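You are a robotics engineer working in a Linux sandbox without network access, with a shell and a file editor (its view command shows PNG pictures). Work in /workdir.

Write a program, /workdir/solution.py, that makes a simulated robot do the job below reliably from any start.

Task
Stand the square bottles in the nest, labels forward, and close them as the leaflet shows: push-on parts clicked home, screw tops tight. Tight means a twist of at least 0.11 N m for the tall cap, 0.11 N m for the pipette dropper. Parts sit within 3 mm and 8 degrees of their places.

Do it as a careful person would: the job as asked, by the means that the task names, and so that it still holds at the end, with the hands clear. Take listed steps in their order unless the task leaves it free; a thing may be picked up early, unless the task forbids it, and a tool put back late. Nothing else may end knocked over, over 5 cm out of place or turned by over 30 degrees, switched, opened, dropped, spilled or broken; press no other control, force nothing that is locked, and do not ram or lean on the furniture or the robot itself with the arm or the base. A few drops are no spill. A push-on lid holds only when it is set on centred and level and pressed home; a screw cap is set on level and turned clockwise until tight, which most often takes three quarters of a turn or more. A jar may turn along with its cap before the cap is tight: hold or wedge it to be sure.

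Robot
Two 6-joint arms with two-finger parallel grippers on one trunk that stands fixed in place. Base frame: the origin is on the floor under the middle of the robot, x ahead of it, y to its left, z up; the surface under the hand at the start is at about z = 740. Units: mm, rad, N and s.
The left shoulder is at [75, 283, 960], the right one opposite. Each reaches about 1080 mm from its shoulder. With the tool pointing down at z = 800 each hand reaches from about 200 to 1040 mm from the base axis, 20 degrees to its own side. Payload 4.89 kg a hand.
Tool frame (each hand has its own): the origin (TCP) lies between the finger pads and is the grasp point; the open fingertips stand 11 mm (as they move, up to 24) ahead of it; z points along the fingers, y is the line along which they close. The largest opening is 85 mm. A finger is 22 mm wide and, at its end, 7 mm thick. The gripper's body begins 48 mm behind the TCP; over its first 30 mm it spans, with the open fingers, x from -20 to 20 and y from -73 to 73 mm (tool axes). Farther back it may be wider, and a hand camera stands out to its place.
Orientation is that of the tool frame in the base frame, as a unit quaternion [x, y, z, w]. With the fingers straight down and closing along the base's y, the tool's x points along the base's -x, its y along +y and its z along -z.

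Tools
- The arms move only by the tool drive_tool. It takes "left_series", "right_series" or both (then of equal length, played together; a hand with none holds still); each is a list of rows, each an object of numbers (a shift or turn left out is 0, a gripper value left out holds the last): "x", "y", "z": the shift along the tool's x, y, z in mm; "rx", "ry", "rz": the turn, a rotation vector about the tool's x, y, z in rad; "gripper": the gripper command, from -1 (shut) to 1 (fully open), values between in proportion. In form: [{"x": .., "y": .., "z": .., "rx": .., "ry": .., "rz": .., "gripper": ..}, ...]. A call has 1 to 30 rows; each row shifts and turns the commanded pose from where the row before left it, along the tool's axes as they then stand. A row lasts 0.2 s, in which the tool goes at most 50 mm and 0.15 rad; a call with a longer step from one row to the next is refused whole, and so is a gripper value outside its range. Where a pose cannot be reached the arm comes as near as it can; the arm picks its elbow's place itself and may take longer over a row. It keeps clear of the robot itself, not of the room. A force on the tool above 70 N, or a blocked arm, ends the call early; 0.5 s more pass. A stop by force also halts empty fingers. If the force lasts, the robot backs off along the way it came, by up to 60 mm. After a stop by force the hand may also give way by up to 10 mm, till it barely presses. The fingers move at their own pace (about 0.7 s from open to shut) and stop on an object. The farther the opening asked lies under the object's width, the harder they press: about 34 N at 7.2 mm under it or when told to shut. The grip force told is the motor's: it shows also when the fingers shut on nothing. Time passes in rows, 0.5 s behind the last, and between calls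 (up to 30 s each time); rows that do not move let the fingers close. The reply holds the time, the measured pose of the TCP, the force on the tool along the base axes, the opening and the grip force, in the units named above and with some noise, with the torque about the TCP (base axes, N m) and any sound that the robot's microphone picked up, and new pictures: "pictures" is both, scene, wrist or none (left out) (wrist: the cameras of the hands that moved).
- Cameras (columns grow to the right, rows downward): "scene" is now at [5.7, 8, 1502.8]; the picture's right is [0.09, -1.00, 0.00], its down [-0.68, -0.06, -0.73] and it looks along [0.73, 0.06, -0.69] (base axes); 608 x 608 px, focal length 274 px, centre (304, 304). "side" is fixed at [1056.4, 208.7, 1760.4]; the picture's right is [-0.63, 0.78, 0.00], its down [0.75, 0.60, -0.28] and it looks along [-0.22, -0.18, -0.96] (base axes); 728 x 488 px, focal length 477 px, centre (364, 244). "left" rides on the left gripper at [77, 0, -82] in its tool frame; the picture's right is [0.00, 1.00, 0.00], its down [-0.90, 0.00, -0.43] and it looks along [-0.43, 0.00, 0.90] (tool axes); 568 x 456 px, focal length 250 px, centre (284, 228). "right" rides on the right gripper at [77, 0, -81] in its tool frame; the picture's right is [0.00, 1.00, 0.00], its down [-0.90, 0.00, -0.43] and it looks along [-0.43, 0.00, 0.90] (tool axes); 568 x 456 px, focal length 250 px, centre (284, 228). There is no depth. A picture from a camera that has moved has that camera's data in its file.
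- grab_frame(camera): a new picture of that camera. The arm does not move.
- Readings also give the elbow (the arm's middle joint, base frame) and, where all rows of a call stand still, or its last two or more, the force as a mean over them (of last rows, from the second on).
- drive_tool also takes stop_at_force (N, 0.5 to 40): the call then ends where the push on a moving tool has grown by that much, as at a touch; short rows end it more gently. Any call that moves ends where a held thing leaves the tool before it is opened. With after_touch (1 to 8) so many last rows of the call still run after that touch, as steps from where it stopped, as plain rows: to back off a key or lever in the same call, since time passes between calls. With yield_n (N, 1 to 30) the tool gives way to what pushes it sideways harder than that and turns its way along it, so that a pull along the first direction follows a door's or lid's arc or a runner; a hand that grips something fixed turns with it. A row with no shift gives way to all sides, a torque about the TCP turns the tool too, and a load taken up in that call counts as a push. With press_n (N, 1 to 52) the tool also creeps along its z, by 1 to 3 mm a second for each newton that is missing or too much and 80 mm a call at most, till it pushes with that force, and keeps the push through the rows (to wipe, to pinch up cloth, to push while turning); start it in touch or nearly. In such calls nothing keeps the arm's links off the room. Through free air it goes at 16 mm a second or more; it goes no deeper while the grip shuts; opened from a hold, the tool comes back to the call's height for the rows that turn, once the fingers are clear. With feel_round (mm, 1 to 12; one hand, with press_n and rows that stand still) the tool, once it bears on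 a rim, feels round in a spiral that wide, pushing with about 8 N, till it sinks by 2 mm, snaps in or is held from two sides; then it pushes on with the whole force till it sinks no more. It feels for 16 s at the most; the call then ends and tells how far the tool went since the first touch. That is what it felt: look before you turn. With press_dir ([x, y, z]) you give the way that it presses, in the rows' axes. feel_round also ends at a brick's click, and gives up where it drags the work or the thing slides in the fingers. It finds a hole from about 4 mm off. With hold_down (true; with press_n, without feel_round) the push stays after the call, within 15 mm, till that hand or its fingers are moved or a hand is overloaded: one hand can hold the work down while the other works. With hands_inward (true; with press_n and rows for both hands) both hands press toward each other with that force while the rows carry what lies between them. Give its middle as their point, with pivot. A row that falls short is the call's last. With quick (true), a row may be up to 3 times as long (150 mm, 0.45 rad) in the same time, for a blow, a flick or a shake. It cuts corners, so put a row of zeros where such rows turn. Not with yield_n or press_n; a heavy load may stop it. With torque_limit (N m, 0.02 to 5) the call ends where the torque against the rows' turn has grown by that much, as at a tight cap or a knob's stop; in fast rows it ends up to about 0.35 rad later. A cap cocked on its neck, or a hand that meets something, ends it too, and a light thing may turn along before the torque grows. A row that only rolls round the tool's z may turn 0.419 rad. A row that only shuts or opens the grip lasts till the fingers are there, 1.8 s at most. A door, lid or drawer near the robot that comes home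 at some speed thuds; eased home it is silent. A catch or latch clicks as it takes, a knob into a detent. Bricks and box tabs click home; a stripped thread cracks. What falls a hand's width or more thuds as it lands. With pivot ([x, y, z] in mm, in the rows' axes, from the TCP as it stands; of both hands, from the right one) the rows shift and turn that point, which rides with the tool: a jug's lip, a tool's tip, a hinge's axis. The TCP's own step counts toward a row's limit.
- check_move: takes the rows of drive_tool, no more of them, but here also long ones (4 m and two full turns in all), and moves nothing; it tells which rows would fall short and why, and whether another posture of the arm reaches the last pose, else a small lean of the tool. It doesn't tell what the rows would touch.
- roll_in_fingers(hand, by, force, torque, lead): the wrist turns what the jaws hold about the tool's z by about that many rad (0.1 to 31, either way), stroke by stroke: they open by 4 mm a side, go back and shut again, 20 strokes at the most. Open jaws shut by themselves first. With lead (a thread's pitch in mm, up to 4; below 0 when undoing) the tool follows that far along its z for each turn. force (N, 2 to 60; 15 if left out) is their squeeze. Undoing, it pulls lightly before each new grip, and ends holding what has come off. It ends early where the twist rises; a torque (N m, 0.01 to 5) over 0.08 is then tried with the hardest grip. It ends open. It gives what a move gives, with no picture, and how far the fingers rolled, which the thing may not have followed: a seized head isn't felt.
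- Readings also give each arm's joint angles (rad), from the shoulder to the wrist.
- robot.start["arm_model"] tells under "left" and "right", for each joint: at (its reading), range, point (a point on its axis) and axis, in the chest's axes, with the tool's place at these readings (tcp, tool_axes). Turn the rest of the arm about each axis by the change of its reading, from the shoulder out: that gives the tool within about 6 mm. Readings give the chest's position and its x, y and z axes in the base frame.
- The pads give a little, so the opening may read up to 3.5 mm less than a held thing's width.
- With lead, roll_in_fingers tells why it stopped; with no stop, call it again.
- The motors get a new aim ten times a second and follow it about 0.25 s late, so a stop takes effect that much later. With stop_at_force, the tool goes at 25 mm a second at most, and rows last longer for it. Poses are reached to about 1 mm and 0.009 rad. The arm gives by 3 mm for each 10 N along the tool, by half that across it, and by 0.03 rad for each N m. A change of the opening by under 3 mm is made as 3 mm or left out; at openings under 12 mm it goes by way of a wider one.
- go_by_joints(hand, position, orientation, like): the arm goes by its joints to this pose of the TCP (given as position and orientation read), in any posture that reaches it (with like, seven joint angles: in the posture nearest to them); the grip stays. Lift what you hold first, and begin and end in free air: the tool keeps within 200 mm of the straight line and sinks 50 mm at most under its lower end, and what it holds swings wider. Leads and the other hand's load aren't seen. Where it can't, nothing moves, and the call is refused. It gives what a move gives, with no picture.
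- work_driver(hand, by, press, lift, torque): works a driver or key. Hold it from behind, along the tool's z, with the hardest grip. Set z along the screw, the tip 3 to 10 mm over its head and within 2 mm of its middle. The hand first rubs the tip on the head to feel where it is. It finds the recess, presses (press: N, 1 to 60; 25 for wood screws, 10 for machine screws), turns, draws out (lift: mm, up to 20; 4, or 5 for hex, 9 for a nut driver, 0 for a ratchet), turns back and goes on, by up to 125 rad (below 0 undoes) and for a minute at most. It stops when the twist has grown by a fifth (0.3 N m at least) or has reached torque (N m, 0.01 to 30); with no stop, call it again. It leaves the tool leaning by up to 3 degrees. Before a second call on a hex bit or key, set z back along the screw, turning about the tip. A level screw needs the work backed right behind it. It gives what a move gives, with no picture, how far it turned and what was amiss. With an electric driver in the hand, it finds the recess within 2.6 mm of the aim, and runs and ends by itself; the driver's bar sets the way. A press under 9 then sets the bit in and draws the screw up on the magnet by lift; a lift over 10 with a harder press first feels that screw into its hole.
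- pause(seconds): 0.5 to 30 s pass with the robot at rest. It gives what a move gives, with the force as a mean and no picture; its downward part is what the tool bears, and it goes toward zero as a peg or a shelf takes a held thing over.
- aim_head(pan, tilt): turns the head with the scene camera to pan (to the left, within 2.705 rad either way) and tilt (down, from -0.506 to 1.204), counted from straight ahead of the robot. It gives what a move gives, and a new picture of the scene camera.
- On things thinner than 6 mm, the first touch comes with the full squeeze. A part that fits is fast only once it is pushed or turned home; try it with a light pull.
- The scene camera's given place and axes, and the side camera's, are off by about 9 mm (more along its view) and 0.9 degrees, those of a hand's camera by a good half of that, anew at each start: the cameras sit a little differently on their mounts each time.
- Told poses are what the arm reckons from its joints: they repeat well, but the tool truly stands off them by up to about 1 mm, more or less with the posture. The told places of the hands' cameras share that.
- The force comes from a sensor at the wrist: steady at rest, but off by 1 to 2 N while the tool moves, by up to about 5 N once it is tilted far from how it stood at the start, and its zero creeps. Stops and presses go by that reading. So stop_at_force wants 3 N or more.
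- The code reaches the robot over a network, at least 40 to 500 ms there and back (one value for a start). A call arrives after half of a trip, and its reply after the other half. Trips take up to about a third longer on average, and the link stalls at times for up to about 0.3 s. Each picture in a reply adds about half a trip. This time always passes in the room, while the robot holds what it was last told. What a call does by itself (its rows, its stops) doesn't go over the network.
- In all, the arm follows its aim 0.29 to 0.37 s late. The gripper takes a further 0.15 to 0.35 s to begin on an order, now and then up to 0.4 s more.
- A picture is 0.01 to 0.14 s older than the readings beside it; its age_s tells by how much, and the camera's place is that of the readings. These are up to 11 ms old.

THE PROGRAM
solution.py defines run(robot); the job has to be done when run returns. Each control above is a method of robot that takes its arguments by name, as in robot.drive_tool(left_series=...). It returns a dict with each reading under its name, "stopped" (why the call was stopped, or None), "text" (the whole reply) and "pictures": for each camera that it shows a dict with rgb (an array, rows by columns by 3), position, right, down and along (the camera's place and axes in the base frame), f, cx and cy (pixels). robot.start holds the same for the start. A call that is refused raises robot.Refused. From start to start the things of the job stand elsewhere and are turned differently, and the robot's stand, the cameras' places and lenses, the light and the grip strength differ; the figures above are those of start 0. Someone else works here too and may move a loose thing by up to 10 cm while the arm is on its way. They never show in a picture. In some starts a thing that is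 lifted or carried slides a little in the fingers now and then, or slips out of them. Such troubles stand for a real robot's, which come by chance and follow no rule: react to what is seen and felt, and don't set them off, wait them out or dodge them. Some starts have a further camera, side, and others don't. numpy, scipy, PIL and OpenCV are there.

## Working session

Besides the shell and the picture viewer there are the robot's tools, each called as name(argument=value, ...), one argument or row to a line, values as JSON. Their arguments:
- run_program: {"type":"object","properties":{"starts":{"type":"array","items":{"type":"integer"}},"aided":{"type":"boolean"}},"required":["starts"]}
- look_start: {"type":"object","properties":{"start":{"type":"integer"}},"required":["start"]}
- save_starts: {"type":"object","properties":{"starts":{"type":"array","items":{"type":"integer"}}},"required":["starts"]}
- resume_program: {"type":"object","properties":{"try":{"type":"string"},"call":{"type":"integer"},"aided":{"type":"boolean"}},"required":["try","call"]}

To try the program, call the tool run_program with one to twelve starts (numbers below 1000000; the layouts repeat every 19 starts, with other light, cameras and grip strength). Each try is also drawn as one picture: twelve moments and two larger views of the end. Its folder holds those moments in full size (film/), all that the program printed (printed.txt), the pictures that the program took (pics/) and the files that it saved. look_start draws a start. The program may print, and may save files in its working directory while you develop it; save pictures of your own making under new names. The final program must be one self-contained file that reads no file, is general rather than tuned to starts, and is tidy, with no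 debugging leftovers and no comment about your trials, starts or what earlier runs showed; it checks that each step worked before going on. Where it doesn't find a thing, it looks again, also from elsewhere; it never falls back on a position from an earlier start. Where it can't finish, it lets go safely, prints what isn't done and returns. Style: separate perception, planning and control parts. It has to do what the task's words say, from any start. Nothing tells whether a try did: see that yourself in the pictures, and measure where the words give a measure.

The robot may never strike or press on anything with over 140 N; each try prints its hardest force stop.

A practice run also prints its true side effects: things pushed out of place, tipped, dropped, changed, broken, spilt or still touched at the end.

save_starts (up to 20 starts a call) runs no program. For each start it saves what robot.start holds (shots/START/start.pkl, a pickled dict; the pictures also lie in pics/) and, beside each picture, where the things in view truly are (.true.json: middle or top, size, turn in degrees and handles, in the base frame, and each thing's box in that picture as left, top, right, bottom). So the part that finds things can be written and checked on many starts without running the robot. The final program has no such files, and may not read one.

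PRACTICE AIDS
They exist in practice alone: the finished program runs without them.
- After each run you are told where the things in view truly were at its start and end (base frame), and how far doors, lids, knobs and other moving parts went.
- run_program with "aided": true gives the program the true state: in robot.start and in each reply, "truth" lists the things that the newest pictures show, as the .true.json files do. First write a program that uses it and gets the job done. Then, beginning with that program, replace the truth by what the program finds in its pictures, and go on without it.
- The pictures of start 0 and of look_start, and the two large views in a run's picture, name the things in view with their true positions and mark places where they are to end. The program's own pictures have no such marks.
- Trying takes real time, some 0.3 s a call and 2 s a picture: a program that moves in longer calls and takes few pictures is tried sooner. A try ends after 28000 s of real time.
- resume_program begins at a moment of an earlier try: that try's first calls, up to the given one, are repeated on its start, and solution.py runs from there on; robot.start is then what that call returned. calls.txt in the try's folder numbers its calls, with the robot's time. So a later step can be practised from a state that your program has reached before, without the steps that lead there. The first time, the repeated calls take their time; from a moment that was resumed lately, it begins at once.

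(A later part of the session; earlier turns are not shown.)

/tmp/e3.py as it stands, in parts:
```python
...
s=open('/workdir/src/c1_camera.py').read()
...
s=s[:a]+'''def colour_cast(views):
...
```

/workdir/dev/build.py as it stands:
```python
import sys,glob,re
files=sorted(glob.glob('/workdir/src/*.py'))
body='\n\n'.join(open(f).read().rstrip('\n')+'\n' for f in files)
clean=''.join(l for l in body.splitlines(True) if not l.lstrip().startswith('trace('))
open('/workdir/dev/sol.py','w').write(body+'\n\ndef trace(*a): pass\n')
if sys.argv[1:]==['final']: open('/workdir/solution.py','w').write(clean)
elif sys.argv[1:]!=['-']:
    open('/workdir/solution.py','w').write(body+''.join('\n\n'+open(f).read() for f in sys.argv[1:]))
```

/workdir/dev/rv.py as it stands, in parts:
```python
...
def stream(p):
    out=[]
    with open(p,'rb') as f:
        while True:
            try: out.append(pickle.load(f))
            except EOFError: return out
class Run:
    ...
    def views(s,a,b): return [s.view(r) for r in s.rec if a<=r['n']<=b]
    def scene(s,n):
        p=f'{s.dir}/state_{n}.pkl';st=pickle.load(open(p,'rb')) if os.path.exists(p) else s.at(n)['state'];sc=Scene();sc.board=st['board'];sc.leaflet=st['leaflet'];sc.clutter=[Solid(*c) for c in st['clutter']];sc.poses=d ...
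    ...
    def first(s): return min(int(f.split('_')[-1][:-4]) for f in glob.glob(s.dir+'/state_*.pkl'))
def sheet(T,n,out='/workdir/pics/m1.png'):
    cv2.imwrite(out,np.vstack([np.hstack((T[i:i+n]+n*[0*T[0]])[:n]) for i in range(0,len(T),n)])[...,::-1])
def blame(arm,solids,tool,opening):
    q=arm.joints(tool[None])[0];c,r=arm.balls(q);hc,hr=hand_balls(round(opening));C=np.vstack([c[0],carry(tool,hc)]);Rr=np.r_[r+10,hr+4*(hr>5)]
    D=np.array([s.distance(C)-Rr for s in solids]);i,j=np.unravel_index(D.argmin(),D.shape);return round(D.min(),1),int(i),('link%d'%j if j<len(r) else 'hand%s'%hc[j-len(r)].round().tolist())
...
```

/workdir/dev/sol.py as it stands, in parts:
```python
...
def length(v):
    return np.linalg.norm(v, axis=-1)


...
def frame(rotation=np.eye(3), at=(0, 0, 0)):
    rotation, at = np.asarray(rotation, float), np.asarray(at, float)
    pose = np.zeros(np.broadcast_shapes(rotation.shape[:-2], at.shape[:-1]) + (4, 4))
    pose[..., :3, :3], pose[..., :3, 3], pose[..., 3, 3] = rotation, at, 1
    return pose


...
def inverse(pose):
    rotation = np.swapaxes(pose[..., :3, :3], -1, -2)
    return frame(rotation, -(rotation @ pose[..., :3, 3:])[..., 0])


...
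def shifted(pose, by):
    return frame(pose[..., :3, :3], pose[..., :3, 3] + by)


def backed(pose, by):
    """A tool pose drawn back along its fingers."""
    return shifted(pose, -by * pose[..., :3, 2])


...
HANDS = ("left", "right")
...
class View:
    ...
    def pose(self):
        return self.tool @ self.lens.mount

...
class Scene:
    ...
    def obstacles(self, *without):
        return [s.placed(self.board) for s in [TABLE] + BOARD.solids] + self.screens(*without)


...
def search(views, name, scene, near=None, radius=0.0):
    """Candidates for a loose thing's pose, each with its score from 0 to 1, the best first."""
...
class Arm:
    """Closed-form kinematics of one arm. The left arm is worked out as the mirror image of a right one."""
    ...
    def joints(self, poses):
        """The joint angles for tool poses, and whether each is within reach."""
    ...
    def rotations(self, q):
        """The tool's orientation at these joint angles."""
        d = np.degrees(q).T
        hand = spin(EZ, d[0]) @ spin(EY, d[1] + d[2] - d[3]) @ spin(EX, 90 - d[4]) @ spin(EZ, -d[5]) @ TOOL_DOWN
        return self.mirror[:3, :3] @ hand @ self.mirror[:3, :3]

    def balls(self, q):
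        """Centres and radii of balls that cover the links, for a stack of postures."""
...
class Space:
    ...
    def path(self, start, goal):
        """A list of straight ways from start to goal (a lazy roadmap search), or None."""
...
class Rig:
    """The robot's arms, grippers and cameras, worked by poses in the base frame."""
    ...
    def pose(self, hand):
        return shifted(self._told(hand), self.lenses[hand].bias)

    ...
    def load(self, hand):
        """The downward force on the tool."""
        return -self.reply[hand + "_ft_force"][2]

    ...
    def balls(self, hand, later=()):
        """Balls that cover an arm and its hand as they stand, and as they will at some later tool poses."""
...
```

```bash
cd /workdir; cat src/a_geometry.py src/c3_fitting.py
```

```text
"""Closure trial: stand three square bottles in their nest and close them as the leaflet shows.

The file has six parts: geometry, the models of the things, perception, planning, control and the job.
Lengths are in mm, forces in N; poses are 4 x 4 matrices in the robot's base frame.
"""
import copy
import heapq
import itertools
from collections import Counter
from dataclasses import dataclass, replace
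from functools import cached_property, lru_cache, partial
from operator import itemgetter

import cv2
import numpy as np
from scipy.spatial.transform import Rotation


# ======================================================================================================
# Geometry
# ======================================================================================================

EX, EY, EZ = np.eye(3)
TOOL_DOWN = np.diag([-1.0, 1.0, -1.0])
SECOND = itemgetter(1)


def length(v):
    return np.linalg.norm(v, axis=-1)


def unit(v):
    v = np.asarray(v, float)
    return v / np.maximum(length(v), 1e-12)[..., None]


def spin(axis, degrees):
    """Rotation matrices about an axis."""
    return Rotation.from_rotvec(np.radians(degrees)[..., None] * np.asarray(axis, float)).as_matrix()


def heading(degrees):
    """Level unit vectors."""
    a = np.radians(degrees)
    return np.stack([np.cos(a), np.sin(a), 0 * a], -1)


def angle_between(a, b):
    return np.degrees(np.arccos(np.clip((unit(a) * unit(b)).sum(-1), -1, 1)))


def frame(rotation=np.eye(3), at=(0, 0, 0)):
    rotation, at = np.asarray(rotation, float), np.asarray(at, float)
    pose = np.zeros(np.broadcast_shapes(rotation.shape[:-2], at.shape[:-1]) + (4, 4))
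    pose[..., :3, :3], pose[..., :3, 3], pose[..., 3, 3] = rotation, at, 1
    return pose


def axes_from(z, x_hint):
    """Rotations with the given z axis, whose x axis lies as near as it can to the hint."""
    z = unit(z)
    y = unit(np.cross(z, x_hint))
    return np.stack(np.broadcast_arrays(np.cross(y, z), y, z), -1)


def inverse(pose):
    rotation = np.swapaxes(pose[..., :3, :3], -1, -2)
    return frame(rotation, -(rotation @ pose[..., :3, 3:])[..., 0])


def carry(pose, points):
    """Points given in a frame (or in each of a stack of frames), in the outer frame."""
    points = np.asarray(points, float)
    if pose.ndim == 2:
        return points @ pose[:3, :3].T + pose[:3, 3]
    return points @ np.swapaxes(pose[:, :3, :3], 1, 2) + pose[:, None, :3, 3]


def shifted(pose, by):
    return frame(pose[..., :3, :3], pose[..., :3, 3] + by)


def backed(pose, by):
    """A tool pose drawn back along its fingers."""
    return shifted(pose, -by * pose[..., :3, 2])


def turned_about(pose, point, rotation):
    return frame(rotation, point - rotation @ point) @ pose


def turn_between(a, b):
    """The rotation vector from pose a to pose b, in a's axes."""
    return Rotation.from_matrix(np.swapaxes(a[..., :3, :3], -1, -2) @ b[..., :3, :3]).as_rotvec()


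def distance_between(a, b):
    """How far apart two poses are, a radian counting as 60 mm."""
    return length((a - b)[..., :3, 3]) + 60 * length(turn_between(a, b))


def blend(a, b, shares):
    """Poses on the straight way from a to b."""
    shares = np.asarray(shares, float)[:, None]
    rotation = a[:3, :3] @ Rotation.from_rotvec(shares * turn_between(a, b)).as_matrix()
    return frame(rotation, a[:3, 3] + shares * (b[:3, 3] - a[:3, 3]))


def grid(*values):
    """All combinations of the values, one array for each argument."""
    return [g.ravel() for g in np.meshgrid(*values, indexing="ij")]


def corner_distance(a, b):
    """Signed distance to the quadrant in which both a and b are negative."""
    return np.hypot(np.maximum(a, 0), np.maximum(b, 0)) + np.minimum(np.maximum(a, b), 0)


@dataclass
class Solid:
    """A box whose edges along z are rounded; fully rounded, it is a cylinder."""
    pose: np.ndarray
    half: tuple
    corner: float = 0.0

    @staticmethod
    def between(low, high, corner=0.0):
        low, high = np.array(low, float), np.array(high, float)
        return Solid(frame(at=(low + high) / 2), tuple(abs(high - low) / 2), corner)

    def placed(self, pose):
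        return Solid(pose @ self.pose, self.half, self.corner)

    def grown(self, by):
        return Solid(self.pose, tuple(h + by for h in self.half), self.corner + by)

    def distance(self, points):
        q = np.abs((points - self.pose[:3, 3]) @ self.pose[:3, :3]) - self.half
        return corner_distance(corner_distance(q[..., 0] + self.corner, q[..., 1] + self.corner) - self.corner,
                               q[..., 2])

    def blocks(self, points, eye):
        """Whether the solid lies in the line from each point to the eye."""
        start = (points - self.pose[:3, 3]) @ self.pose[:3, :3]
        way = (eye - points) @ self.pose[:3, :3] + 1e-9
        ends = (-start + np.multiply.outer([-1, 1], self.half)[:, None]) / way
        first, last = np.maximum(ends.min(0).max(-1), 0), np.minimum(ends.max(0).min(-1), 1)
        hit = first < last
        if self.corner > 3 and hit.any():
            shares = np.linspace(first[hit], last[hit], 9)[..., None]
            start = np.broadcast_to(start, way.shape)
            hit[hit] = self.distance(carry(self.pose, start[hit] + shares * way[hit])).min(0) < 1e-6
        return hit
# ======================================================================================================
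# Perception: fitting the outlines of models to edges in pictures
# ======================================================================================================

def hidden(view, points, solids=()):
    """Whether the grippers or any of the solids stand between the points and the camera."""
    eye, to_tool = view.eye, inverse(view.tool)
    result = np.zeros(len(points), bool)
    for group, pts, at in ((solids, points, eye), (view.screens, carry(to_tool, points), carry(to_tool, eye))):
        ways = unit(pts - at)
        for solid in group:
            to_solid, size = solid.pose[:3, 3] - at, sum(h * h for h in solid.half)
            near = np.flatnonzero(((ways @ to_solid) ** 2 > to_solid @ to_solid - size) & ~result)
            if len(near):
                result[near] = solid.blocks(pts[near], at)
    return result


def outline(view, shape, pose, solids=(), spacing=2.0):
    """Visible points of a shape's silhouette and paint borders.

    Gives the points in the shape's frame, their outward normals in the picture, the paints on their inner and outer
    side (-1 for whatever lies behind) and the share of a full sample that each stands for.
    """
    eye = carry(inverse(pose), view.eye)
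    facing = (((eye - shape.face_centres) * shape.face_normals).sum(1) > 0)[shape.edge_faces]
    faces = np.where(facing[:, :1], shape.edge_faces, shape.edge_faces[:, ::-1])
    paints, rim = shape.face_paints[faces], facing[:, 0] != facing[:, 1]
    border = facing.all(1) & (paints[:, 0] != paints[:, 1]) & (paints[:, 1] >= 0)
    ends = view.project(carry(pose, shape.edge_ends))
    spans = np.minimum(length(ends[:, 1] - ends[:, 0]), 700) / spacing
    counts = np.where((rim | border) & (paints[:, 0] >= 0) & (spans > 0.02), np.ceil(spans), 0).astype(int)
    edge = np.repeat(np.arange(len(counts)), counts)
    along = (np.arange(len(edge)) - (np.cumsum(counts) - counts)[edge] + 0.5) / counts[edge]
    tangent = shape.edge_ends[edge, 1] - shape.edge_ends[edge, 0]
    points = shape.edge_ends[edge, 0] + along[:, None] * tangent
    pixels = view.project(carry(pose, points))
    normals = unit((view.project(carry(pose, points + 0.1 * unit(tangent))) - pixels)[:, ::-1] * [1, -1])
    inner = view.project(carry(pose, points + 0.1 * unit(shape.face_centres[faces[edge, 0]] - points))) - pixels
    normals *= -np.sign((normals * inner).sum(1))[:, None]
    rays = points + np.geomspace(1, 70, 14)[:, None, None] * unit(eye - points)
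    keep = view.contains(pixels, 5) & ~shape.holds(rays, 0.15).any(0)
    world, camera = carry(pose, points[keep]), view.pose
    aside = 2.5 * (normals[keep] @ camera[:3, :2].T) * length(world - view.eye)[:, None] / view.focal
    world = world + 3 * unit(view.eye - world)
    keep[keep] = ~hidden(view, np.vstack([world + aside, world - aside]), solids).reshape(2, -1).any(0)
    paints = np.stack([paints[edge, 0], np.where(rim[edge], -1, paints[edge, 1])], 1)
    return points[keep], normals[keep], paints[keep], (spans[edge] / counts[edge])[keep]


class Edges:
    """The edges that a picture shows within some reach (in pixels) of a shape's outline."""

    STEP = 0.5

    def __init__(self, view, shape, pose, reach, solids=(), spacing=2.0):
        self.view = view
        self.points, self.normals, paints, self.shares = outline(view, shape, pose, solids, spacing)
        pixels = view.project(carry(pose, self.points))
        steps = np.arange(-reach - 2, reach + 2.01, self.STEP)
        lines = pixels[:, None] + steps[:, None] * self.normals[:, None]
        colours = sample(view.smooth, lines)
        slope = length(colours[:, 2:] - colours[:, :-2])
        before, here, after = slope[:, 2:-4], slope[:, 3:-3], slope[:, 4:-2]
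        inner, outer = view.paint_at(lines, paints[:, :1]), view.paint_at(lines, paints[:, 1:])
        inner, outer = np.minimum(1.7 * inner, 1), np.minimum(1.7 * outer, 1)
        outer = np.where(paints[:, 1:] < 0, 1 - inner, outer)
        worth = (0.1 + 0.9 * inner[:, :-8]) * (0.1 + 0.9 * outer[:, 8:]) * here ** 2 / (here ** 2 + 7.0 ** 2)
        worth *= (here >= before) & (here > after)
        best = (worth * np.sqrt(here) * np.exp(-0.5 * (steps[4:-4] / reach) ** 2)).argmax(1)
        at = np.arange(len(best)), best
        peak = 0.5 * (after[at] - before[at]) / np.maximum(2 * here[at] - before[at] - after[at], 1e-6)
        self.places = (pixels * self.normals).sum(1) + steps[4:-4][best] + self.STEP * np.clip(peak, -0.5, 0.5)
        self.worth = worth[at]

    def misfit(self, pose):
        """How far, in pixels, each edge lies outside the outline at this pose."""
        return self.places - (self.view.project(carry(pose, self.points)) * self.normals).sum(1)

    def support(self, pose, swell=0.0):
        """How well, from 0 to 1, each edge bears out the outline at this pose, swollen by some pixels."""
        return np.exp(-0.5 * ((self.misfit(pose) - swell) / 0.8) ** 2) * np.minimum(3 * self.worth, 1)


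def improve(misfit, weights, values, spreads, scale, rounds=3):
    """Robust Gauss-Newton steps. The values are drawn toward zero, each as its spread allows."""
    spreads = np.asarray(spreads, float)
    for _ in range(rounds):
        errors = misfit(values)
        slopes = np.stack([(misfit(values + step) - errors) / 1e-3 for step in 1e-3 * np.eye(len(values))], 1)
        robust = weights / (1 + (errors / scale) ** 2) ** 2
        normal = slopes.T @ (robust[:, None] * slopes) + np.diag(spreads ** -2)
        values = values - np.linalg.solve(normal, slopes.T @ (robust * errors) + values / spreads ** 2)
    return values


def nudged(pose, values, about, axes=np.eye(3)):
    """A pose shifted by three values (mm) along the axes and turned by three more (degrees) about a point."""
    rotation = Rotation.from_rotvec(axes @ np.radians(values[3:6])).as_matrix()
    return shifted(turned_about(pose, about, rotation), axes @ values[:3])


def fit_pose(views, shape, pose, spreads, reaches=(5, 3, 2), solids=(), axes=np.eye(3), spacing=2.0):
    """The pose at which the shape's outline fits the views, and the share of the outline that edges then bear out.

    The spreads tell how far the pose may be off along and about the axes.
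    """
    about, values = shape.middle(pose), np.zeros(7)
    for reach in reaches:
        found = [Edges(view, shape, nudged(pose, values, about, axes), reach, solids, spacing) for view in views]
        shares, worth = np.concatenate([e.shares for e in found]), np.concatenate([e.worth for e in found])
        if shares.sum() < 5:
            return pose, 0.0

        def misfit(v):
            moved = nudged(pose, v, about, axes)
            return np.concatenate([edges.misfit(moved) for edges in found]) - v[6]

        values = improve(misfit, 2 * shares * worth, values, [*spreads, 0.3], max(0.45 * reach, 0.9))
    pose = nudged(pose, values, about, axes)
    return pose, np.average(np.concatenate([edges.support(pose, values[6]) for edges in found]), weights=shares)


def weakest_support(views, shape, pose, solids):
    """The share of the outline that edges bear out on those two opposite sides where they do so least."""
    ways, borne_out, total = heading(np.arange(0, 180, 20)), 0.0, 1.0
    for view in views:
        edges = Edges(view, shape, pose, 2, solids)
        along = (edges.normals[:, ::-1] * [1, -1]) @ view.pose[:3, :2].T
        across = unit(np.cross(along, carry(pose, edges.points) - view.eye) * [1, 1, 0])
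        weights = edges.shares * (ways @ across.T) ** 6
        borne_out, total = borne_out + weights @ edges.support(pose), total + weights.sum(1)
    return np.min(borne_out / total)


def calibrate(views, board, solids, reaches):
    """Adjusts the lens of one hand's views till the board and the nest fit in all of them; gives the board's pose."""
    lens = views[0].lens
    offset = inverse(CAMERA_MOUNT) @ lens.mount
    values = np.concatenate([offset[:3, 3], np.degrees(turn_between(CAMERA_MOUNT, lens.mount)),
                             [100 * (lens.zoom - 1)], np.zeros(15)])
    spreads = [4, 4, 8, .6, .6, .6] + [.4] + [20, 20, 3, .03, .03, 3] + [3, 3, .05, .01, .01, 1] + [.3, .3, .3]

    def poses(v):
        lens.mount, lens.zoom = CAMERA_MOUNT @ nudged(np.eye(4), v[:6], np.zeros(3)), 1 + v[6] / 100
        moved = nudged(board, v[7:13], board[:3, 3])
        nest = nudged(moved @ NEST_ON_BOARD, v[13:19], board[:3, 3])
        return moved, nest, nest

    for reach in reaches:
        now = poses(values)
        with_nest = [*solids, NEST.solids[0].placed(now[1])]
        found = [(k, Edges(view, shape, now[k], reach, solids if shape is NEST else with_nest, 6)) for view in views
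                 for k, shape in enumerate((BOARD_TOP, NEST, NEST_FOOT))]

        def misfit(v):
            moved = poses(v)
            return np.concatenate([edges.misfit(moved[k]) - v[19 + k] for k, edges in found])

        weights = np.concatenate([edges.shares * edges.worth for _, edges in found])
        values = improve(misfit, weights, values, spreads, max(0.4 * reach, 0.7))
    return poses(values)[1] @ inverse(NEST_ON_BOARD)


def anchored(view, shape, pose, solids):
    """A copy of a view whose camera is shifted a little, so that a thing of known pose shows just where it should."""
    seen, _ = fit_pose([view], shape, pose, [1, 1, 0.1, 0.01, 0.01, 0.01], (3, 2), solids,
                       axes_from(shape.middle(pose) - view.eye, EX + 0.1 * EY))
    view = copy.copy(view)
    view.carrier = shifted(view.carrier, (pose - seen)[:3, 3])
    return view


def fit_held(views, shape, tool, pose, solids):
    """The pose of a thing between the pads, where it may have slid or swung, and the support for it."""
    across, pads = tool[:3, 1], carry(tool, 12 * EZ)

    def fit(start, reaches):
        return fit_pose(views, shape, start, [4, 1, 4, 3, 15, 3], reaches, solids, tool[:3, :3])

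    def starts(swings, slides):
        return [shifted(turned_about(pose, pads, spin(across, swing)), tool[:3, :3] @ (x, 0, z))
                for swing, x, z in zip(*grid(swings, slides, slides))]

    best = max((fit(start, (7, 4, 2, 2)) for start in starts((0, -15, 15), [0])), key=SECOND)
    if best[1] < 0.5:
        rough = sorted((fit(start, (9, 5)) for start in starts(range(-80, 81, 20), (-9, 0, 9))), key=SECOND)
        best = max([best] + [fit(start, (7, 4, 2, 2)) for start, _ in rough[-6:]], key=SECOND)
    return best
```

```bash
cd /workdir; python3 dev/build.py -; cd dev; export OMP_NUM_THREADS=1; cat > t13.py <<'E'
from rv import *
import json
R=Run('023_start54');sc=R.scene(317)
d='/workdir/runs/029_start54/pics/'
for f in sorted(glob.glob(d+'*_left.json'))[10:18]:
    j=json.load(open(f));print(os.path.basename(f),j.get('position'),j.get('along'))
print(open('/workdir/runs/029_start54/calls.txt').read().split('\n')[352:364])
st=pickle.load(open(R.dir+'/state_317.pkl','rb'))
end=shifted(st['aims']['left'],R.lens['left'].bias)
S=sc.obstacles('pipette dropper')
for b in range(45,-1,-5):
    tool=backed(end,-b);r=blame(R.arms['left'],S,tool,37.4);print(45-b,tool[:3,3],r,S[r[1]].half,S[r[1]].pose[:3,3])
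print(end)
E
python3 t13.py | cut -c1-260
```

```text
387_left.json [631.8, 388.1, 874.5] [-0.2099, 0.1566, -0.9651]
391_left.json [636.2, 384.5, 887.0] [-0.2095, 0.1561, -0.9652]
395_left.json [638.8, 12.2, 1016.9] [0.1463, 0.0415, -0.9884]
399_left.json [710.2, -177.1, 905.8] [-0.0508, -0.228, -0.9723]
403_left.json [710.1, -177.0, 887.0] [-0.0505, -0.2278, -0.9724]
407_left.json [710.1, -177.7, 882.5] [-0.0496, -0.2258, -0.9729]
411_left.json [710.1, -177.7, 882.4] [-0.0494, -0.2244, -0.9732]
415_left.json [713.9, -152.4, 916.0] [-0.0526, -0.2213, -0.9738]
['353 1045.6 s grab_frame', '354 1046.2 s grab_frame', '355 1048.2 s drive_tool', '356 1049.5 s aim_head', '357 1050.1 s grab_frame', '358 1050.6 s grab_frame', '359 1053.4 s drive_tool', '360 1054.8 s aim_head', '361 1055.2 s grab_frame', '362 1055.8 s grab_f
0 [ 710.91 -169.09  774.31] (np.float64(-8.1), 33, 'hand[0.0, 0.0, -142.0]') (np.float64(14.5), np.float64(14.5), np.float64(16.5)) [741.34 -36.5  849.94]
5 [ 711.46 -165.98  778.19] (np.float64(-8.6), 33, 'hand[0.0, 0.0, -142.0]') (np.float64(14.5), np.float64(14.5), np.float64(16.5)) [741.34 -36.5  849.94]
10 [ 712.01 -162.87  782.07] (np.float64(-8.4), 33, 'hand[0.0, 0.0, -142.0]') (np.float64(14.5), np.float64(14.5), np.float64(16.5)) [741.34 -36.5  849.94]
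15 [ 712.55 -159.76  785.95] (np.float64(-7.6), 33, 'hand[0.0, 0.0, -142.0]') (np.float64(14.5), np.float64(14.5), np.float64(16.5)) [741.34 -36.5  849.94]
20 [ 713.1  -156.66  789.82] (np.float64(-6.3), 33, 'hand[0.0, 0.0, -115.0]') (np.float64(14.5), np.float64(14.5), np.float64(16.5)) [741.34 -36.5  849.94]
25 [ 713.65 -153.55  793.7 ] (np.float64(-7.7), 33, 'hand[0.0, 0.0, -115.0]') (np.float64(14.5), np.float64(14.5), np.float64(16.5)) [741.34 -36.5  849.94]
30 [ 714.19 -150.44  797.58] (np.float64(-8.5), 33, 'hand[0.0, 0.0, -115.0]') (np.float64(14.5), np.float64(14.5), np.float64(16.5)) [741.34 -36.5  849.94]
35 [ 714.74 -147.33  801.46] (np.float64(-8.6), 33, 'hand[0.0, 0.0, -115.0]') (np.float64(14.5), np.float64(14.5), np.float64(16.5)) [741.34 -36.5  849.94]
40 [ 715.28 -144.22  805.33] (np.float64(-8.0), 33, 'hand[0.0, 0.0, -115.0]') (np.float64(14.5), np.float64(14.5), np.float64(16.5)) [741.34 -36.5  849.94]
45 [ 715.83 -141.11  809.21] (np.float64(-6.7), 33, 'hand[0.0, 0.0, -115.0]') (np.float64(14.5), np.float64(14.5), np.float64(16.5)) [741.34 -36.5  849.94]
[[  -0.13   -0.99   -0.11  715.83]
 [  -0.76    0.17   -0.62 -141.11]
 [   0.63    0.     -0.78  809.21]
 [   0.      0.      0.      1.  ]]
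```

```bash
cd /workdir; grep -h -B1 -A1 "robot's body" runs/02[03]_start*/log.txt runs/019*/log.txt | cut -c1-330 | head -30; grep -l "robot's body" runs/*/log.txt; grep -h "!!" runs/0{19,20,23}_start*/log.txt | sed 's/^#[0-9]* //; s/[0-9.]\+/N/g' | cut -c1-150 | sort | uniq -c | sort -rn | head -20
```

```text
#227 shut [-0.1  0.4  0.1]: F [ 0.3  0.9 -0.4] w 36.7 | 
#231 !! left hand out of reach, approached as far as the arm can: row 23 (row 23: the arm would meet the robot's body; short by 6.0 mm and 0.017 rad)
#232 !! left hand out of reach, approached as far as the arm can: row 1 (row 1: the arm would meet the robot's body; short by 35.0 mm and 0.017 rad)
#234 held blue  n2 s0.72 at [689.2 -59.7 843.6] tilt 1 d [-0.8 -0.2  0.5] 1° err [-0.8  0.3  1.6] 0
--
#272 shut [ 0.2 -0.8  0.5]: F [-0.3 -0.2  0.8] w 37.3 | 
#277 !! left hand out of reach, approached as far as the arm can: row 6 (row 6: the arm would meet the robot's body; short by 33.0 mm and 0.0 rad)
#279 held green n2 s0.69 at [689.6  13.8 842.3] tilt 0 d [ 0.  -0.3 -0.4] 1° err [ 0.6 -0.2  0.3] 0
--
#230 seen dust  n1 s0.50 at [480.7 129.  748.6] tilt 92 d [-2.1 -0.3  0.7] 7° err [-2.3 -1.   1.6] 90
#231 !! left hand out of reach, approached as far as the arm can: row 24 (row 24: the arm would meet the robot's body; short by 1.0 mm and 0.07 rad)
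#233 seen dust  n1 s0.51 at [482.2 130.3 747.3] tilt 90 d [ 1.6  1.3 -1.3] 178° err [-0.8  0.3  0.3] 90
runs/019_start49/log.txt
runs/023_start15/log.txt
runs/023_start53/log.txt
    168 !! stops so far: N
     32 !! the right forearm leant on something, up to N N stops so far: N stopped in row N (right hand): the arm was blocked (forearm on something outside); 
      6 !! stops so far: N stopped in row N (left hand): touch
      5 !! the right upper arm leant on something, up to N N
      5 !! stops so far: N stopped in row N (right hand): touch
      4 !! stopped in row N (right hand): the held thing left the tool; the commanded pose is now the measured one
      4 !! left hand out of reach, approached as far as the arm can: row N (row N: the arm would meet the robot's body; short by N mm and N rad)
      3 !! the right tool went since the first touch: [-N, N, -N] stopped in row N (right hand): it sank and bears again, or is held from two sides; the comma
      3 !! the left tool went since the first touch: [-N, N, -N] stopped in row N (left hand): it sank and bears again, or is held from two sides; the command
      3 !! heard: snap stops so far: N
      2 !! the right forearm leant on something, up to N N stops so far: N
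      2 !! the left tool went since the first touch: [N, N, -N] stopped in row N (left hand): it sank and bears again, or is held from two sides; the commande
      2 !! the left tool went since the first touch: [N, N, -N]
      2 !! the left tool went since the first touch: [N, -N, N]
      2 !! the left tool went since the first touch: [N, -N, -N]
      2 !! the left tool went since the first touch: [-N, -N, -N]
      2 !! stopped in row N (left hand): the held thing left the tool; the commanded pose is now the measured one
      1 !! the right upper arm leant on something, up to N N stopped in row N (right hand): touch
      1 !! the right tool went since the first touch: [N, N, N] stopped in row N (right hand): it sank and bears again, or is held from two sides; the command
      1 !! the right tool went since the first touch: [N, N, N]
```

```bash
cd /workdir/dev; export OMP_NUM_THREADS=1; cat > t14.py <<'E'
from rv import *
for name,n in (('023_start15',233),('023_start53',278),('019_start49',233)):
    rec=stream(f'/workdir/runs/{name}/views.pkl');S=pickle.load(open(f'/workdir/shots/{int(name.split("start")[1])%19}/start.pkl','rb'));arm=Arm('left',S)
    for r in rec:
        if n-12<=r['n']<=n and r['hand']=='left':
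            tool=r['tools']['left'];q=arm.joints(tool[None])[0];c,rad=arm.balls(q);c=c[0]
            k=np.argsort(length(c[:,:2])-rad)[:2]
            print(name,r['n'],tool[:3,3].round(),tool[:3,2],'q',q[0],[(int(i),c[i].round().tolist(),int(rad[i])) for i in k])
# closest approach of all known-good poses
allq=[]
for d in glob.glob('/workdir/runs/02[03]_start*'):
    rec=stream(d+'/views.pkl');S=pickle.load(open(f'/workdir/shots/{int(d.split("start")[1])%19}/start.pkl','rb'))
    for h in HANDS:
        arm=Arm(h,S);q,ok=arm.joints(np.array([r['tools'][h] for r in rec if r['hand']==h]));allq.append(q[ok])
q=np.concatenate(allq);print(len(q));print(np.percentile(q,[0,.2,1,5,50,95,99,99.8,100],axis=0));print(arm.limits.T,arm.base)
E
python3 t14.py | cut -c1-260
```

```text
023_start15 233 [461. 177. 915.] [ 0.63  0.66 -0.4 ] q [ 0.73  0.4   2.24  2.7   2.73 -1.86] [(38, [68.0, 179.0, 1351.0], 79), (39, [56.0, 190.0, 1314.0], 78)]
023_start53 278 [485. 149. 881.] [ 0.68  0.64 -0.35] q [ 0.75  0.59  2.17  2.92  2.78 -2.31] [(38, [114.0, 131.0, 1313.0], 79), (39, [97.0, 146.0, 1279.0], 78)]
019_start49 228 [467. 136. 833.] [-0.17 -0.41 -0.89] q [ 0.11  0.29  2.17  2.32  1.13 -2.24] [(45, [81.0, 243.0, 1096.0], 76), (44, [92.0, 241.0, 1135.0], 76)]
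019_start49 230 [379. 105. 798.] [ 0.27  0.57 -0.78] q [ 0.8   0.46  2.1   2.29  2.2  -2.47] [(38, [67.0, 164.0, 1341.0], 79), (39, [55.0, 176.0, 1305.0], 78)]
019_start49 233 [412.  98. 794.] [ 0.81 -0.02 -0.58] q [ 0.73  0.82  2.46  4.09  2.12 -1.17] [(40, [132.0, 123.0, 1195.0], 78), (41, [110.0, 143.0, 1168.0], 77)]
2516
[[-0.83 -0.22  0.31  0.23  0.28 -2.87]
 [-0.55 -0.21  0.34  0.3   0.31 -2.82]
 [-0.42  0.06  0.43  0.71  0.41 -2.76]
 [-0.21  0.26  0.56  1.03  0.55 -2.49]
 [ 0.17  0.81  1.2   1.87  1.5  -0.43]
 [ 0.54  1.17  1.93  2.95  2.15  1.97]
 [ 0.8   1.25  2.29  3.82  2.3   2.59]
 [ 0.9   1.3   2.4   4.13  2.6   2.79]
 [ 1.05  1.36  2.59  4.36  2.78  2.96]]
[[-2.92 -1.61  0.28 -1.07  0.27 -2.97]
 [ 2.92  1.9   2.61  4.68  2.87  2.97]] [  59.9 -419.8  959.9]
```

```bash
cd /workdir; cat > dev/x12.py <<'E'
import pickle
def trace(*a): pass
def fk(arm,q):
    c,_=arm.balls(q[None]);R=arm.rotations(q[None])[0]
    return frame(R,c[0,4]+arm.tool*R[:,2])
def run(robot):
    rig=Rig(robot);rng=np.random.default_rng(int(robot.start['left_position'][0]*10));out=[]
    for hand in HANDS:
        arm=rig.arms[hand];n=0
        while n<130:
            q=rng.uniform([0.2,-0.2,1.2,0.3,0.27,-2.97],[1.15,1.3,2.61,4.68,2.87,2.97]);P=fk(arm,q)
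            if not(P[0,3]>330 and 770<P[2,3]<1150 and P[2,2]<0): continue
            n+=1;step=inverse(rig._aims[hand])@P
            row=dict(zip(("x","y","z","rx","ry","rz"),map(float,[*step[:3,3],*Rotation.from_matrix(step[:3,:3]).as_rotvec()])))
            way=arm.way(rig._aims[hand],P);way=way[np.linspace(0,len(way)-1,5).astype(int)];steps=inverse(way[:-1])@way[1:]
            rows=[dict(zip(("x","y","z","rx","ry","rz"),map(float,[*s[:3,3],*Rotation.from_matrix(s[:3,:3]).as_rotvec()]))) for s in steps]
            try: text=robot.check_move(**{hand+'_series':rows})['text']
            except robot.Refused as e: text='REF '+str(e)
            out.append((hand,q,P,text))
    pickle.dump(out,open('cm.pkl','wb'))
E
python3 dev/build.py dev/x12.py
```

```text
(no output)
```

run_program(
  starts=[0,1,2,3],
  aided=true,
)

```text
start 0: the program ran to its end; ended at 50 s after 260 calls; force stops 0; side effects: none; picture: runs/030_start0/film.png
truly, at the start (base frame, mm): amber square bottle middle [811.0, -212.0, 791.0], turned 176.0 degrees; blue square bottle middle [895.0, -218.0, 791.0], turned -27.0 degrees; green square bottle middle [713.0, -23.0, 791.0], turned 64.0 degrees; drip insert middle [922.0, -74.0, 749.0], turned -24.0 degrees; tall cap middle [935.0, 196.0, 754.0], turned 90.0 degrees; pour spout middle [925.0, 31.0, 752.0], turned -76.0 degrees; dust cap middle [682.0, 297.0, 755.0], turned 11.0 degrees; pipette dropper middle [685.0, 173.0, 762.0], turned 56.0 degrees; marker pen middle [550.0, 560.0, 909.0], turned -170.0 degrees; closure trial leaflet middle [496.0, -95.0, 873.0], turned 94.0 degrees; stapler arm middle [790.0, 558.0, 941.0], turned to -0.0 degrees (shut 0.0, open 9.0); stapler middle [790.0, 560.0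, 916.0], turned -100.0 degrees; cheesecloth middle [720.0, -509.0, 768.0], its own corners [[736.0, -491.0, 749.0], [777.0, -401.0, 744.0], [744.0, -574.0, 770.0], [680.0, -658.0, 741.0]], 21% lying open; bottle nest middle [790.0, -10.0, 766.0], turned 90.0 degrees; closure trial board middle [770.0, -10.0, 770.0], turned 90.0 degrees; ink pad middle [510.0, 750.0, 907.0], turned -90.0 degrees
truly, at the end (base frame, mm): amber square bottle middle [811.0, -212.0, 791.0], turned 176.0 degrees; blue square bottle middle [895.0, -218.0, 791.0], turned -27.0 degrees; green square bottle middle [713.0, -23.0, 791.0], turned 64.0 degrees; drip insert middle [922.0, -74.0, 749.0], turned -24.0 degrees; tall cap middle [935.0, 196.0, 754.0], turned 90.0 degrees; pour spout middle [925.0, 31.0, 752.0], turned -76.0 degrees; dust cap middle [682.0, 297.0, 755.0], turned 11.0 degrees; pipette dropper middle [685.0, 173.0, 762.0], turned 56.0 degrees; marker pen middle [550.0, 560.0, 909.0], turned -170.0 degrees; closure trial leaflet middle [496.0, -95.0, 873.0], turned 94.0 degrees; stapler arm middle [790.0, 558.0, 941.0], turned to -0.0 degrees (shut 0.0, open 9.0); stapler middle [790.0, 560.0, 916.0], turned -100.0 degrees; cheesecloth middle [720.0, -509.0, 768.0], its own corners [[736.0, -491.0, 749.0], [777.0, -401.0, 744.0], [744.0, -574.0, 770.0], [680.0, -658.0, 741.0]], 21% lying open; bottle nest middle [790.0, -10.0, 766.0], turned 90.0 degrees; closure trial board middle [770.0, -10.0, 770.0], turned 90.0 degrees; ink pad middle [510.0, 750.0, 907.0], turned -90.0 degrees
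truly, parts that move: stapler arm turns from 0 (shut) to 9 (open) degrees: -0 at the start, -0 to -0 on the way, -0 at the end

start 1: the program ran to its end; ended at 26 s after 260 calls; force stops 0; side effects: none; picture: runs/030_start1/film.png
truly, at the start (base frame, mm): amber square bottle middle [877.0, -239.0, 764.0], turned 90.0 degrees; blue square bottle middle [833.0, -367.0, 758.0], turned 34.0 degrees; green square bottle middle [571.0, -99.0, 791.0], turned -7.0 degrees; drip insert middle [790.0, -14.0, 758.0], turned -71.0 degrees; tall cap middle [579.0, 336.0, 754.0], turned -178.0 degrees; pour spout middle [766.0, 95.0, 760.0], turned 2.0 degrees; dust cap middle [842.0, 252.0, 747.0], turned 49.0 degrees; pipette dropper middle [734.0, 318.0, 754.0], turned 154.0 degrees; closure trial leaflet middle [397.0, -13.0, 873.0], turned 93.0 degrees; stapler middle [690.0, 560.0, 916.0], turned -100.0 degrees; stapler arm middle [690.0, 558.0, 941.0], turned to -0.0 degrees (shut 0.0, open 9.0); marker pen middle [450.0, 560.0, 909.0], turned -170.0 degrees; bottle nest middle [690.0, -10.0, 766.0], turned 90.0 degrees; cheesecloth middle [620.0, -509.0, 768.0], its own corners [[636.0, -491.0, 749.0], [677.0, -401.0, 744.0], [644.0, -574.0, 770.0], [580.0, -658.0, 741.0]], 21% lying open; closure trial board middle [670.0, -10.0, 770.0], turned 90.0 degrees
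truly, at the end (base frame, mm): amber square bottle middle [877.0, -239.0, 764.0], turned 90.0 degrees; blue square bottle middle [833.0, -367.0, 758.0], turned 34.0 degrees; green square bottle middle [571.0, -99.0, 791.0], turned -7.0 degrees; drip insert middle [790.0, -14.0, 758.0], turned -71.0 degrees; tall cap middle [579.0, 336.0, 754.0], turned -178.0 degrees; pour spout middle [766.0, 95.0, 760.0], turned 2.0 degrees; dust cap middle [842.0, 252.0, 747.0], turned 49.0 degrees; pipette dropper middle [734.0, 318.0, 754.0], turned 154.0 degrees; closure trial leaflet middle [397.0, -13.0, 873.0], turned 93.0 degrees; stapler arm middle [690.0, 558.0, 941.0], turned to -0.0 degrees (shut 0.0, open 9.0); stapler middle [690.0, 560.0, 916.0], turned -100.0 degrees; marker pen middle [450.0, 560.0, 909.0], turned -170.0 degrees; bottle nest middle [690.0, -10.0, 766.0], turned 90.0 degrees; cheesecloth middle [620.0, -509.0, 768.0], its own corners [[636.0, -491.0, 749.0], [677.0, -401.0, 744.0], [644.0, -574.0, 770.0], [580.0, -658.0, 741.0]], 21% lying open; closure trial board middle [670.0, -10.0, 770.0], turned 90.0 degrees
truly, parts that move: stapler arm turns from 0 (shut) to 9 (open) degrees: -0 at the start, -0 to -0 on the way, -0 at the end

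start 2: the program ran to its end; ended at 18 s after 260 calls; force stops 0; side effects: none; picture: runs/030_start2/film.png
truly, at the start (base frame, mm): amber square bottle middle [776.0, -263.0, 791.0], turned 122.0 degrees; blue square bottle middle [851.0, -94.0, 791.0], turned 118.0 degrees; green square bottle middle [653.0, 32.0, 791.0], turned -9.0 degrees; drip insert middle [834.0, 144.0, 758.0], turned 167.0 degrees; tall cap middle [748.0, 340.0, 764.0], turned -25.0 degrees; pour spout middle [872.0, 54.0, 752.0], turned 154.0 degrees; dust cap middle [812.0, 280.0, 755.0], turned 155.0 degrees; pipette dropper middle [628.0, 325.0, 763.0], turned -62.0 degrees; stapler arm middle [740.0, 608.0, 941.0], turned to -0.0 degrees (shut 0.0, open 9.0); stapler middle [740.0, 610.0, 916.0], turned -100.0 degrees; closure trial leaflet middle [452.0, 80.0, 873.0], turned 94.0 degrees; marker pen middle [500.0, 610.0, 909.0], turned -170.0 degrees; tape dispenser middle [950.0, 600.0, 936.0], turned -90.0 degrees; bottle nest middle [740.0, 40.0, 766.0], turned 90.0 degrees; closure trial board middle [720.0, 40.0, 770.0], turned 90.0 degrees
truly, at the end (base frame, mm): amber square bottle middle [776.0, -263.0, 791.0], turned 122.0 degrees; blue square bottle middle [851.0, -94.0, 791.0], turned 118.0 degrees; green square bottle middle [653.0, 32.0, 791.0], turned -9.0 degrees; drip insert middle [834.0, 144.0, 758.0], turned 167.0 degrees; tall cap middle [748.0, 340.0, 764.0], turned -25.0 degrees; pour spout middle [872.0, 54.0, 752.0], turned 154.0 degrees; dust cap middle [812.0, 280.0, 755.0], turned 155.0 degrees; pipette dropper middle [628.0, 325.0, 763.0], turned -62.0 degrees; stapler arm middle [740.0, 608.0, 941.0], turned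 to -0.0 degrees (shut 0.0, open 9.0); stapler middle [740.0, 610.0, 916.0], turned -100.0 degrees; closure trial leaflet middle [452.0, 80.0, 873.0], turned 94.0 degrees; marker pen middle [500.0, 610.0, 909.0], turned -170.0 degrees; tape dispenser middle [950.0, 600.0, 936.0], turned -90.0 degrees; bottle nest middle [740.0, 40.0, 766.0], turned 90.0 degrees; closure trial board middle [720.0, 40.0, 770.0], turned 90.0 degrees
truly, parts that move: stapler arm turns from 0 (shut) to 9 (open) degrees: -0 at the start, -0 to -0 on the way, -0 at the end

start 3: the program ran to its end; ended at 24 s after 260 calls; force stops 0; side effects: none; picture: runs/030_start3/film.png
truly, at the start (base frame, mm): amber square bottle middle [879.0, -193.0, 791.0], turned 20.0 degrees; blue square bottle middle [814.0, -157.0, 791.0], turned -147.0 degrees; green square bottle middle [676.0, -18.0, 791.0], turned 91.0 degrees; drip insert middle [924.0, -9.0, 749.0], turned -178.0 degrees; tall cap middle [816.0, 264.0, 764.0], turned -130.0 degrees; pour spout middle [940.0, 46.0, 752.0], turned -88.0 degrees; dust cap middle [652.0, 213.0, 755.0], turned 165.0 degrees; pipette dropper middle [628.0, 306.0, 763.0], turned 49.0 degrees; closure trial leaflet middle [499.0, -4.0, 873.0], turned 90.0 degrees; marker pen middle [550.0, 610.0, 909.0], turned -170.0 degrees; stapler middle [790.0, 610.0, 916.0], turned -100.0 degrees; stapler arm middle [790.0, 608.0, 941.0], turned to -0.0 degrees (shut 0.0, open 9.0); bottle nest middle [790.0, 40.0, 766.0], turned 90.0 degrees; closure trial board middle [770.0, 40.0, 770.0], turned 90.0 degrees
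truly, at the end (base frame, mm): amber square bottle middle [879.0, -193.0, 791.0], turned 20.0 degrees; blue square bottle middle [814.0, -157.0, 791.0], turned -147.0 degrees; green square bottle middle [676.0, -18.0, 791.0], turned 91.0 degrees; drip insert middle [924.0, -9.0, 749.0], turned -178.0 degrees; tall cap middle [816.0, 264.0, 764.0], turned -130.0 degrees; pour spout middle [940.0, 46.0, 752.0], turned -88.0 degrees; dust cap middle [652.0, 213.0, 755.0], turned 165.0 degrees; pipette dropper middle [628.0, 306.0, 763.0], turned 49.0 degrees; closure trial leaflet middle [499.0, -4.0, 873.0], turned 90.0 degrees; marker pen middle [550.0, 610.0, 909.0], turned -170.0 degrees; stapler middle [790.0, 610.0, 916.0], turned -100.0 degrees; stapler arm middle [790.0, 608.0, 941.0], turned to -0.0 degrees (shut 0.0, open 9.0); bottle nest middle [790.0, 40.0, 766.0], turned 90.0 degrees; closure trial board middle [770.0, 40.0, 770.0], turned 90.0 degrees
truly, parts that move: stapler arm turns from 0 (shut) to 9 (open) degrees: -0 at the start, -0 to -0 on the way, -0 at the end
```

```bash
cd /workdir/dev; export OMP_NUM_THREADS=1; cat > t15.py <<'E'
from rv import *
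import re,collections
D=[x for f in glob.glob('/workdir/runs/030_start*/cm.pkl') for x in pickle.load(open(f,'rb'))]
print(collections.Counter(re.sub(r'-?[0-9.]+','N',t)[:170] for *_,t in D).most_common(8))
S=pickle.load(open('/workdir/shots/0/start.pkl','rb'));arm=Arm('right',S)
q=np.array([d[1] for d in D]);bad=np.array([bool(re.search(r"row 4: the arm would meet the robot's body",d[3])) for d in D]);any4=np.array(['row 4:' in d[3] for d in D]);left=np.array([d[0]=='left' for d in D])
print(bad.sum(),any4.sum(),bad[left].sum())
import matplotlib;matplotlib.use('Agg');import matplotlib.pyplot as plt
f,a=plt.subplots(1,3,figsize=(13,4.2))
for ax,(i,j) in zip(a,[(0,1),(3,4),(2,3)]):
    ax.scatter(q[~any4,i],q[~any4,j],s=5,c='g');ax.scatter(q[bad,i],q[bad,j],s=9,c=np.where(left[bad],'r','m'));ax.scatter(q[any4&~bad,i],q[any4&~bad,j],s=6,c='b');ax.set_title(f'q{i} q{j}')
plt.tight_layout();plt.savefig('/workdir/pics/m1.png',dpi=80)
E
rm -f ../pics/m1.png; python3 t15.py 2>&1 | cut -c1-1600
```

```text
[('every row is in reach', 930), ("right hand would fall short: row N (row N: the arm would meet the robot's body; short by N mm and N rad; no clear posture reaches the last pose from here; it does with th", 36), ("left hand would fall short: row N (row N: the arm would meet the robot's body; short by N mm and N rad; no clear posture reaches the last pose from here; it does with the", 35), ('left hand would fall short: row N (row N: the arm would meet the other arm; short by N mm and N rad; no clear posture reaches the last pose from here; it does with the to', 16), ('left hand would fall short: row N, N (row N: the arm would meet the other arm; short by N mm and N rad; another posture of the arm reaches the last pose)', 8), ("left hand would fall short: row N (row N: the arm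 would meet the robot's body; short by N mm and N rad; another posture of the arm reaches the last pose)", 6), ("right hand would fall short: row N (row N: the arm would meet the robot's body; short by N mm and N rad; another posture of the arm reaches the last pose)", 5), ('left hand would fall short: row N, N (row N: the arm would meet the other arm; short by N mm and N rad; no clear posture reaches the last pose from here; it does with the', 4)]
82 98 41
Traceback (most recent call last):
  File "/workdir/dev/t15.py", line 8, in <module>
    import matplotlib;matplotlib.use('Agg');import matplotlib.pyplot as plt
    ^^^^^^^^^^^^^^^^^
ModuleNotFoundError: No module named 'matplotlib'
```

```bash
cd /workdir/dev; export OMP_NUM_THREADS=1; sed -i '/matplotlib/,$d; /Counter/d' t15.py; cat >> t15.py <<'E'
T=[]
for i,j in [(0,1),(3,4),(2,3)]:
    im=np.full((330,330,3),255,np.uint8);lo,hi=q.min(0),q.max(0)
    for x,b,o in zip((q-lo)/(hi-lo),bad,any4):
        if b or not o: cv2.circle(im,(int(15+300*x[i]),int(315-300*x[j])),2 if b else 1,(255,0,0) if b else (0,150,0),-1)
    cv2.putText(im,f'q{i} {lo[i]:.1f}..{hi[i]:.2f} / q{j} {lo[j]:.1f}..{hi[j]:.1f}',(4,10),0,.4,(0,0,0));T.append(im)
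sheet(T,3)
E
python3 t15.py
```

```text
82 98 41
```

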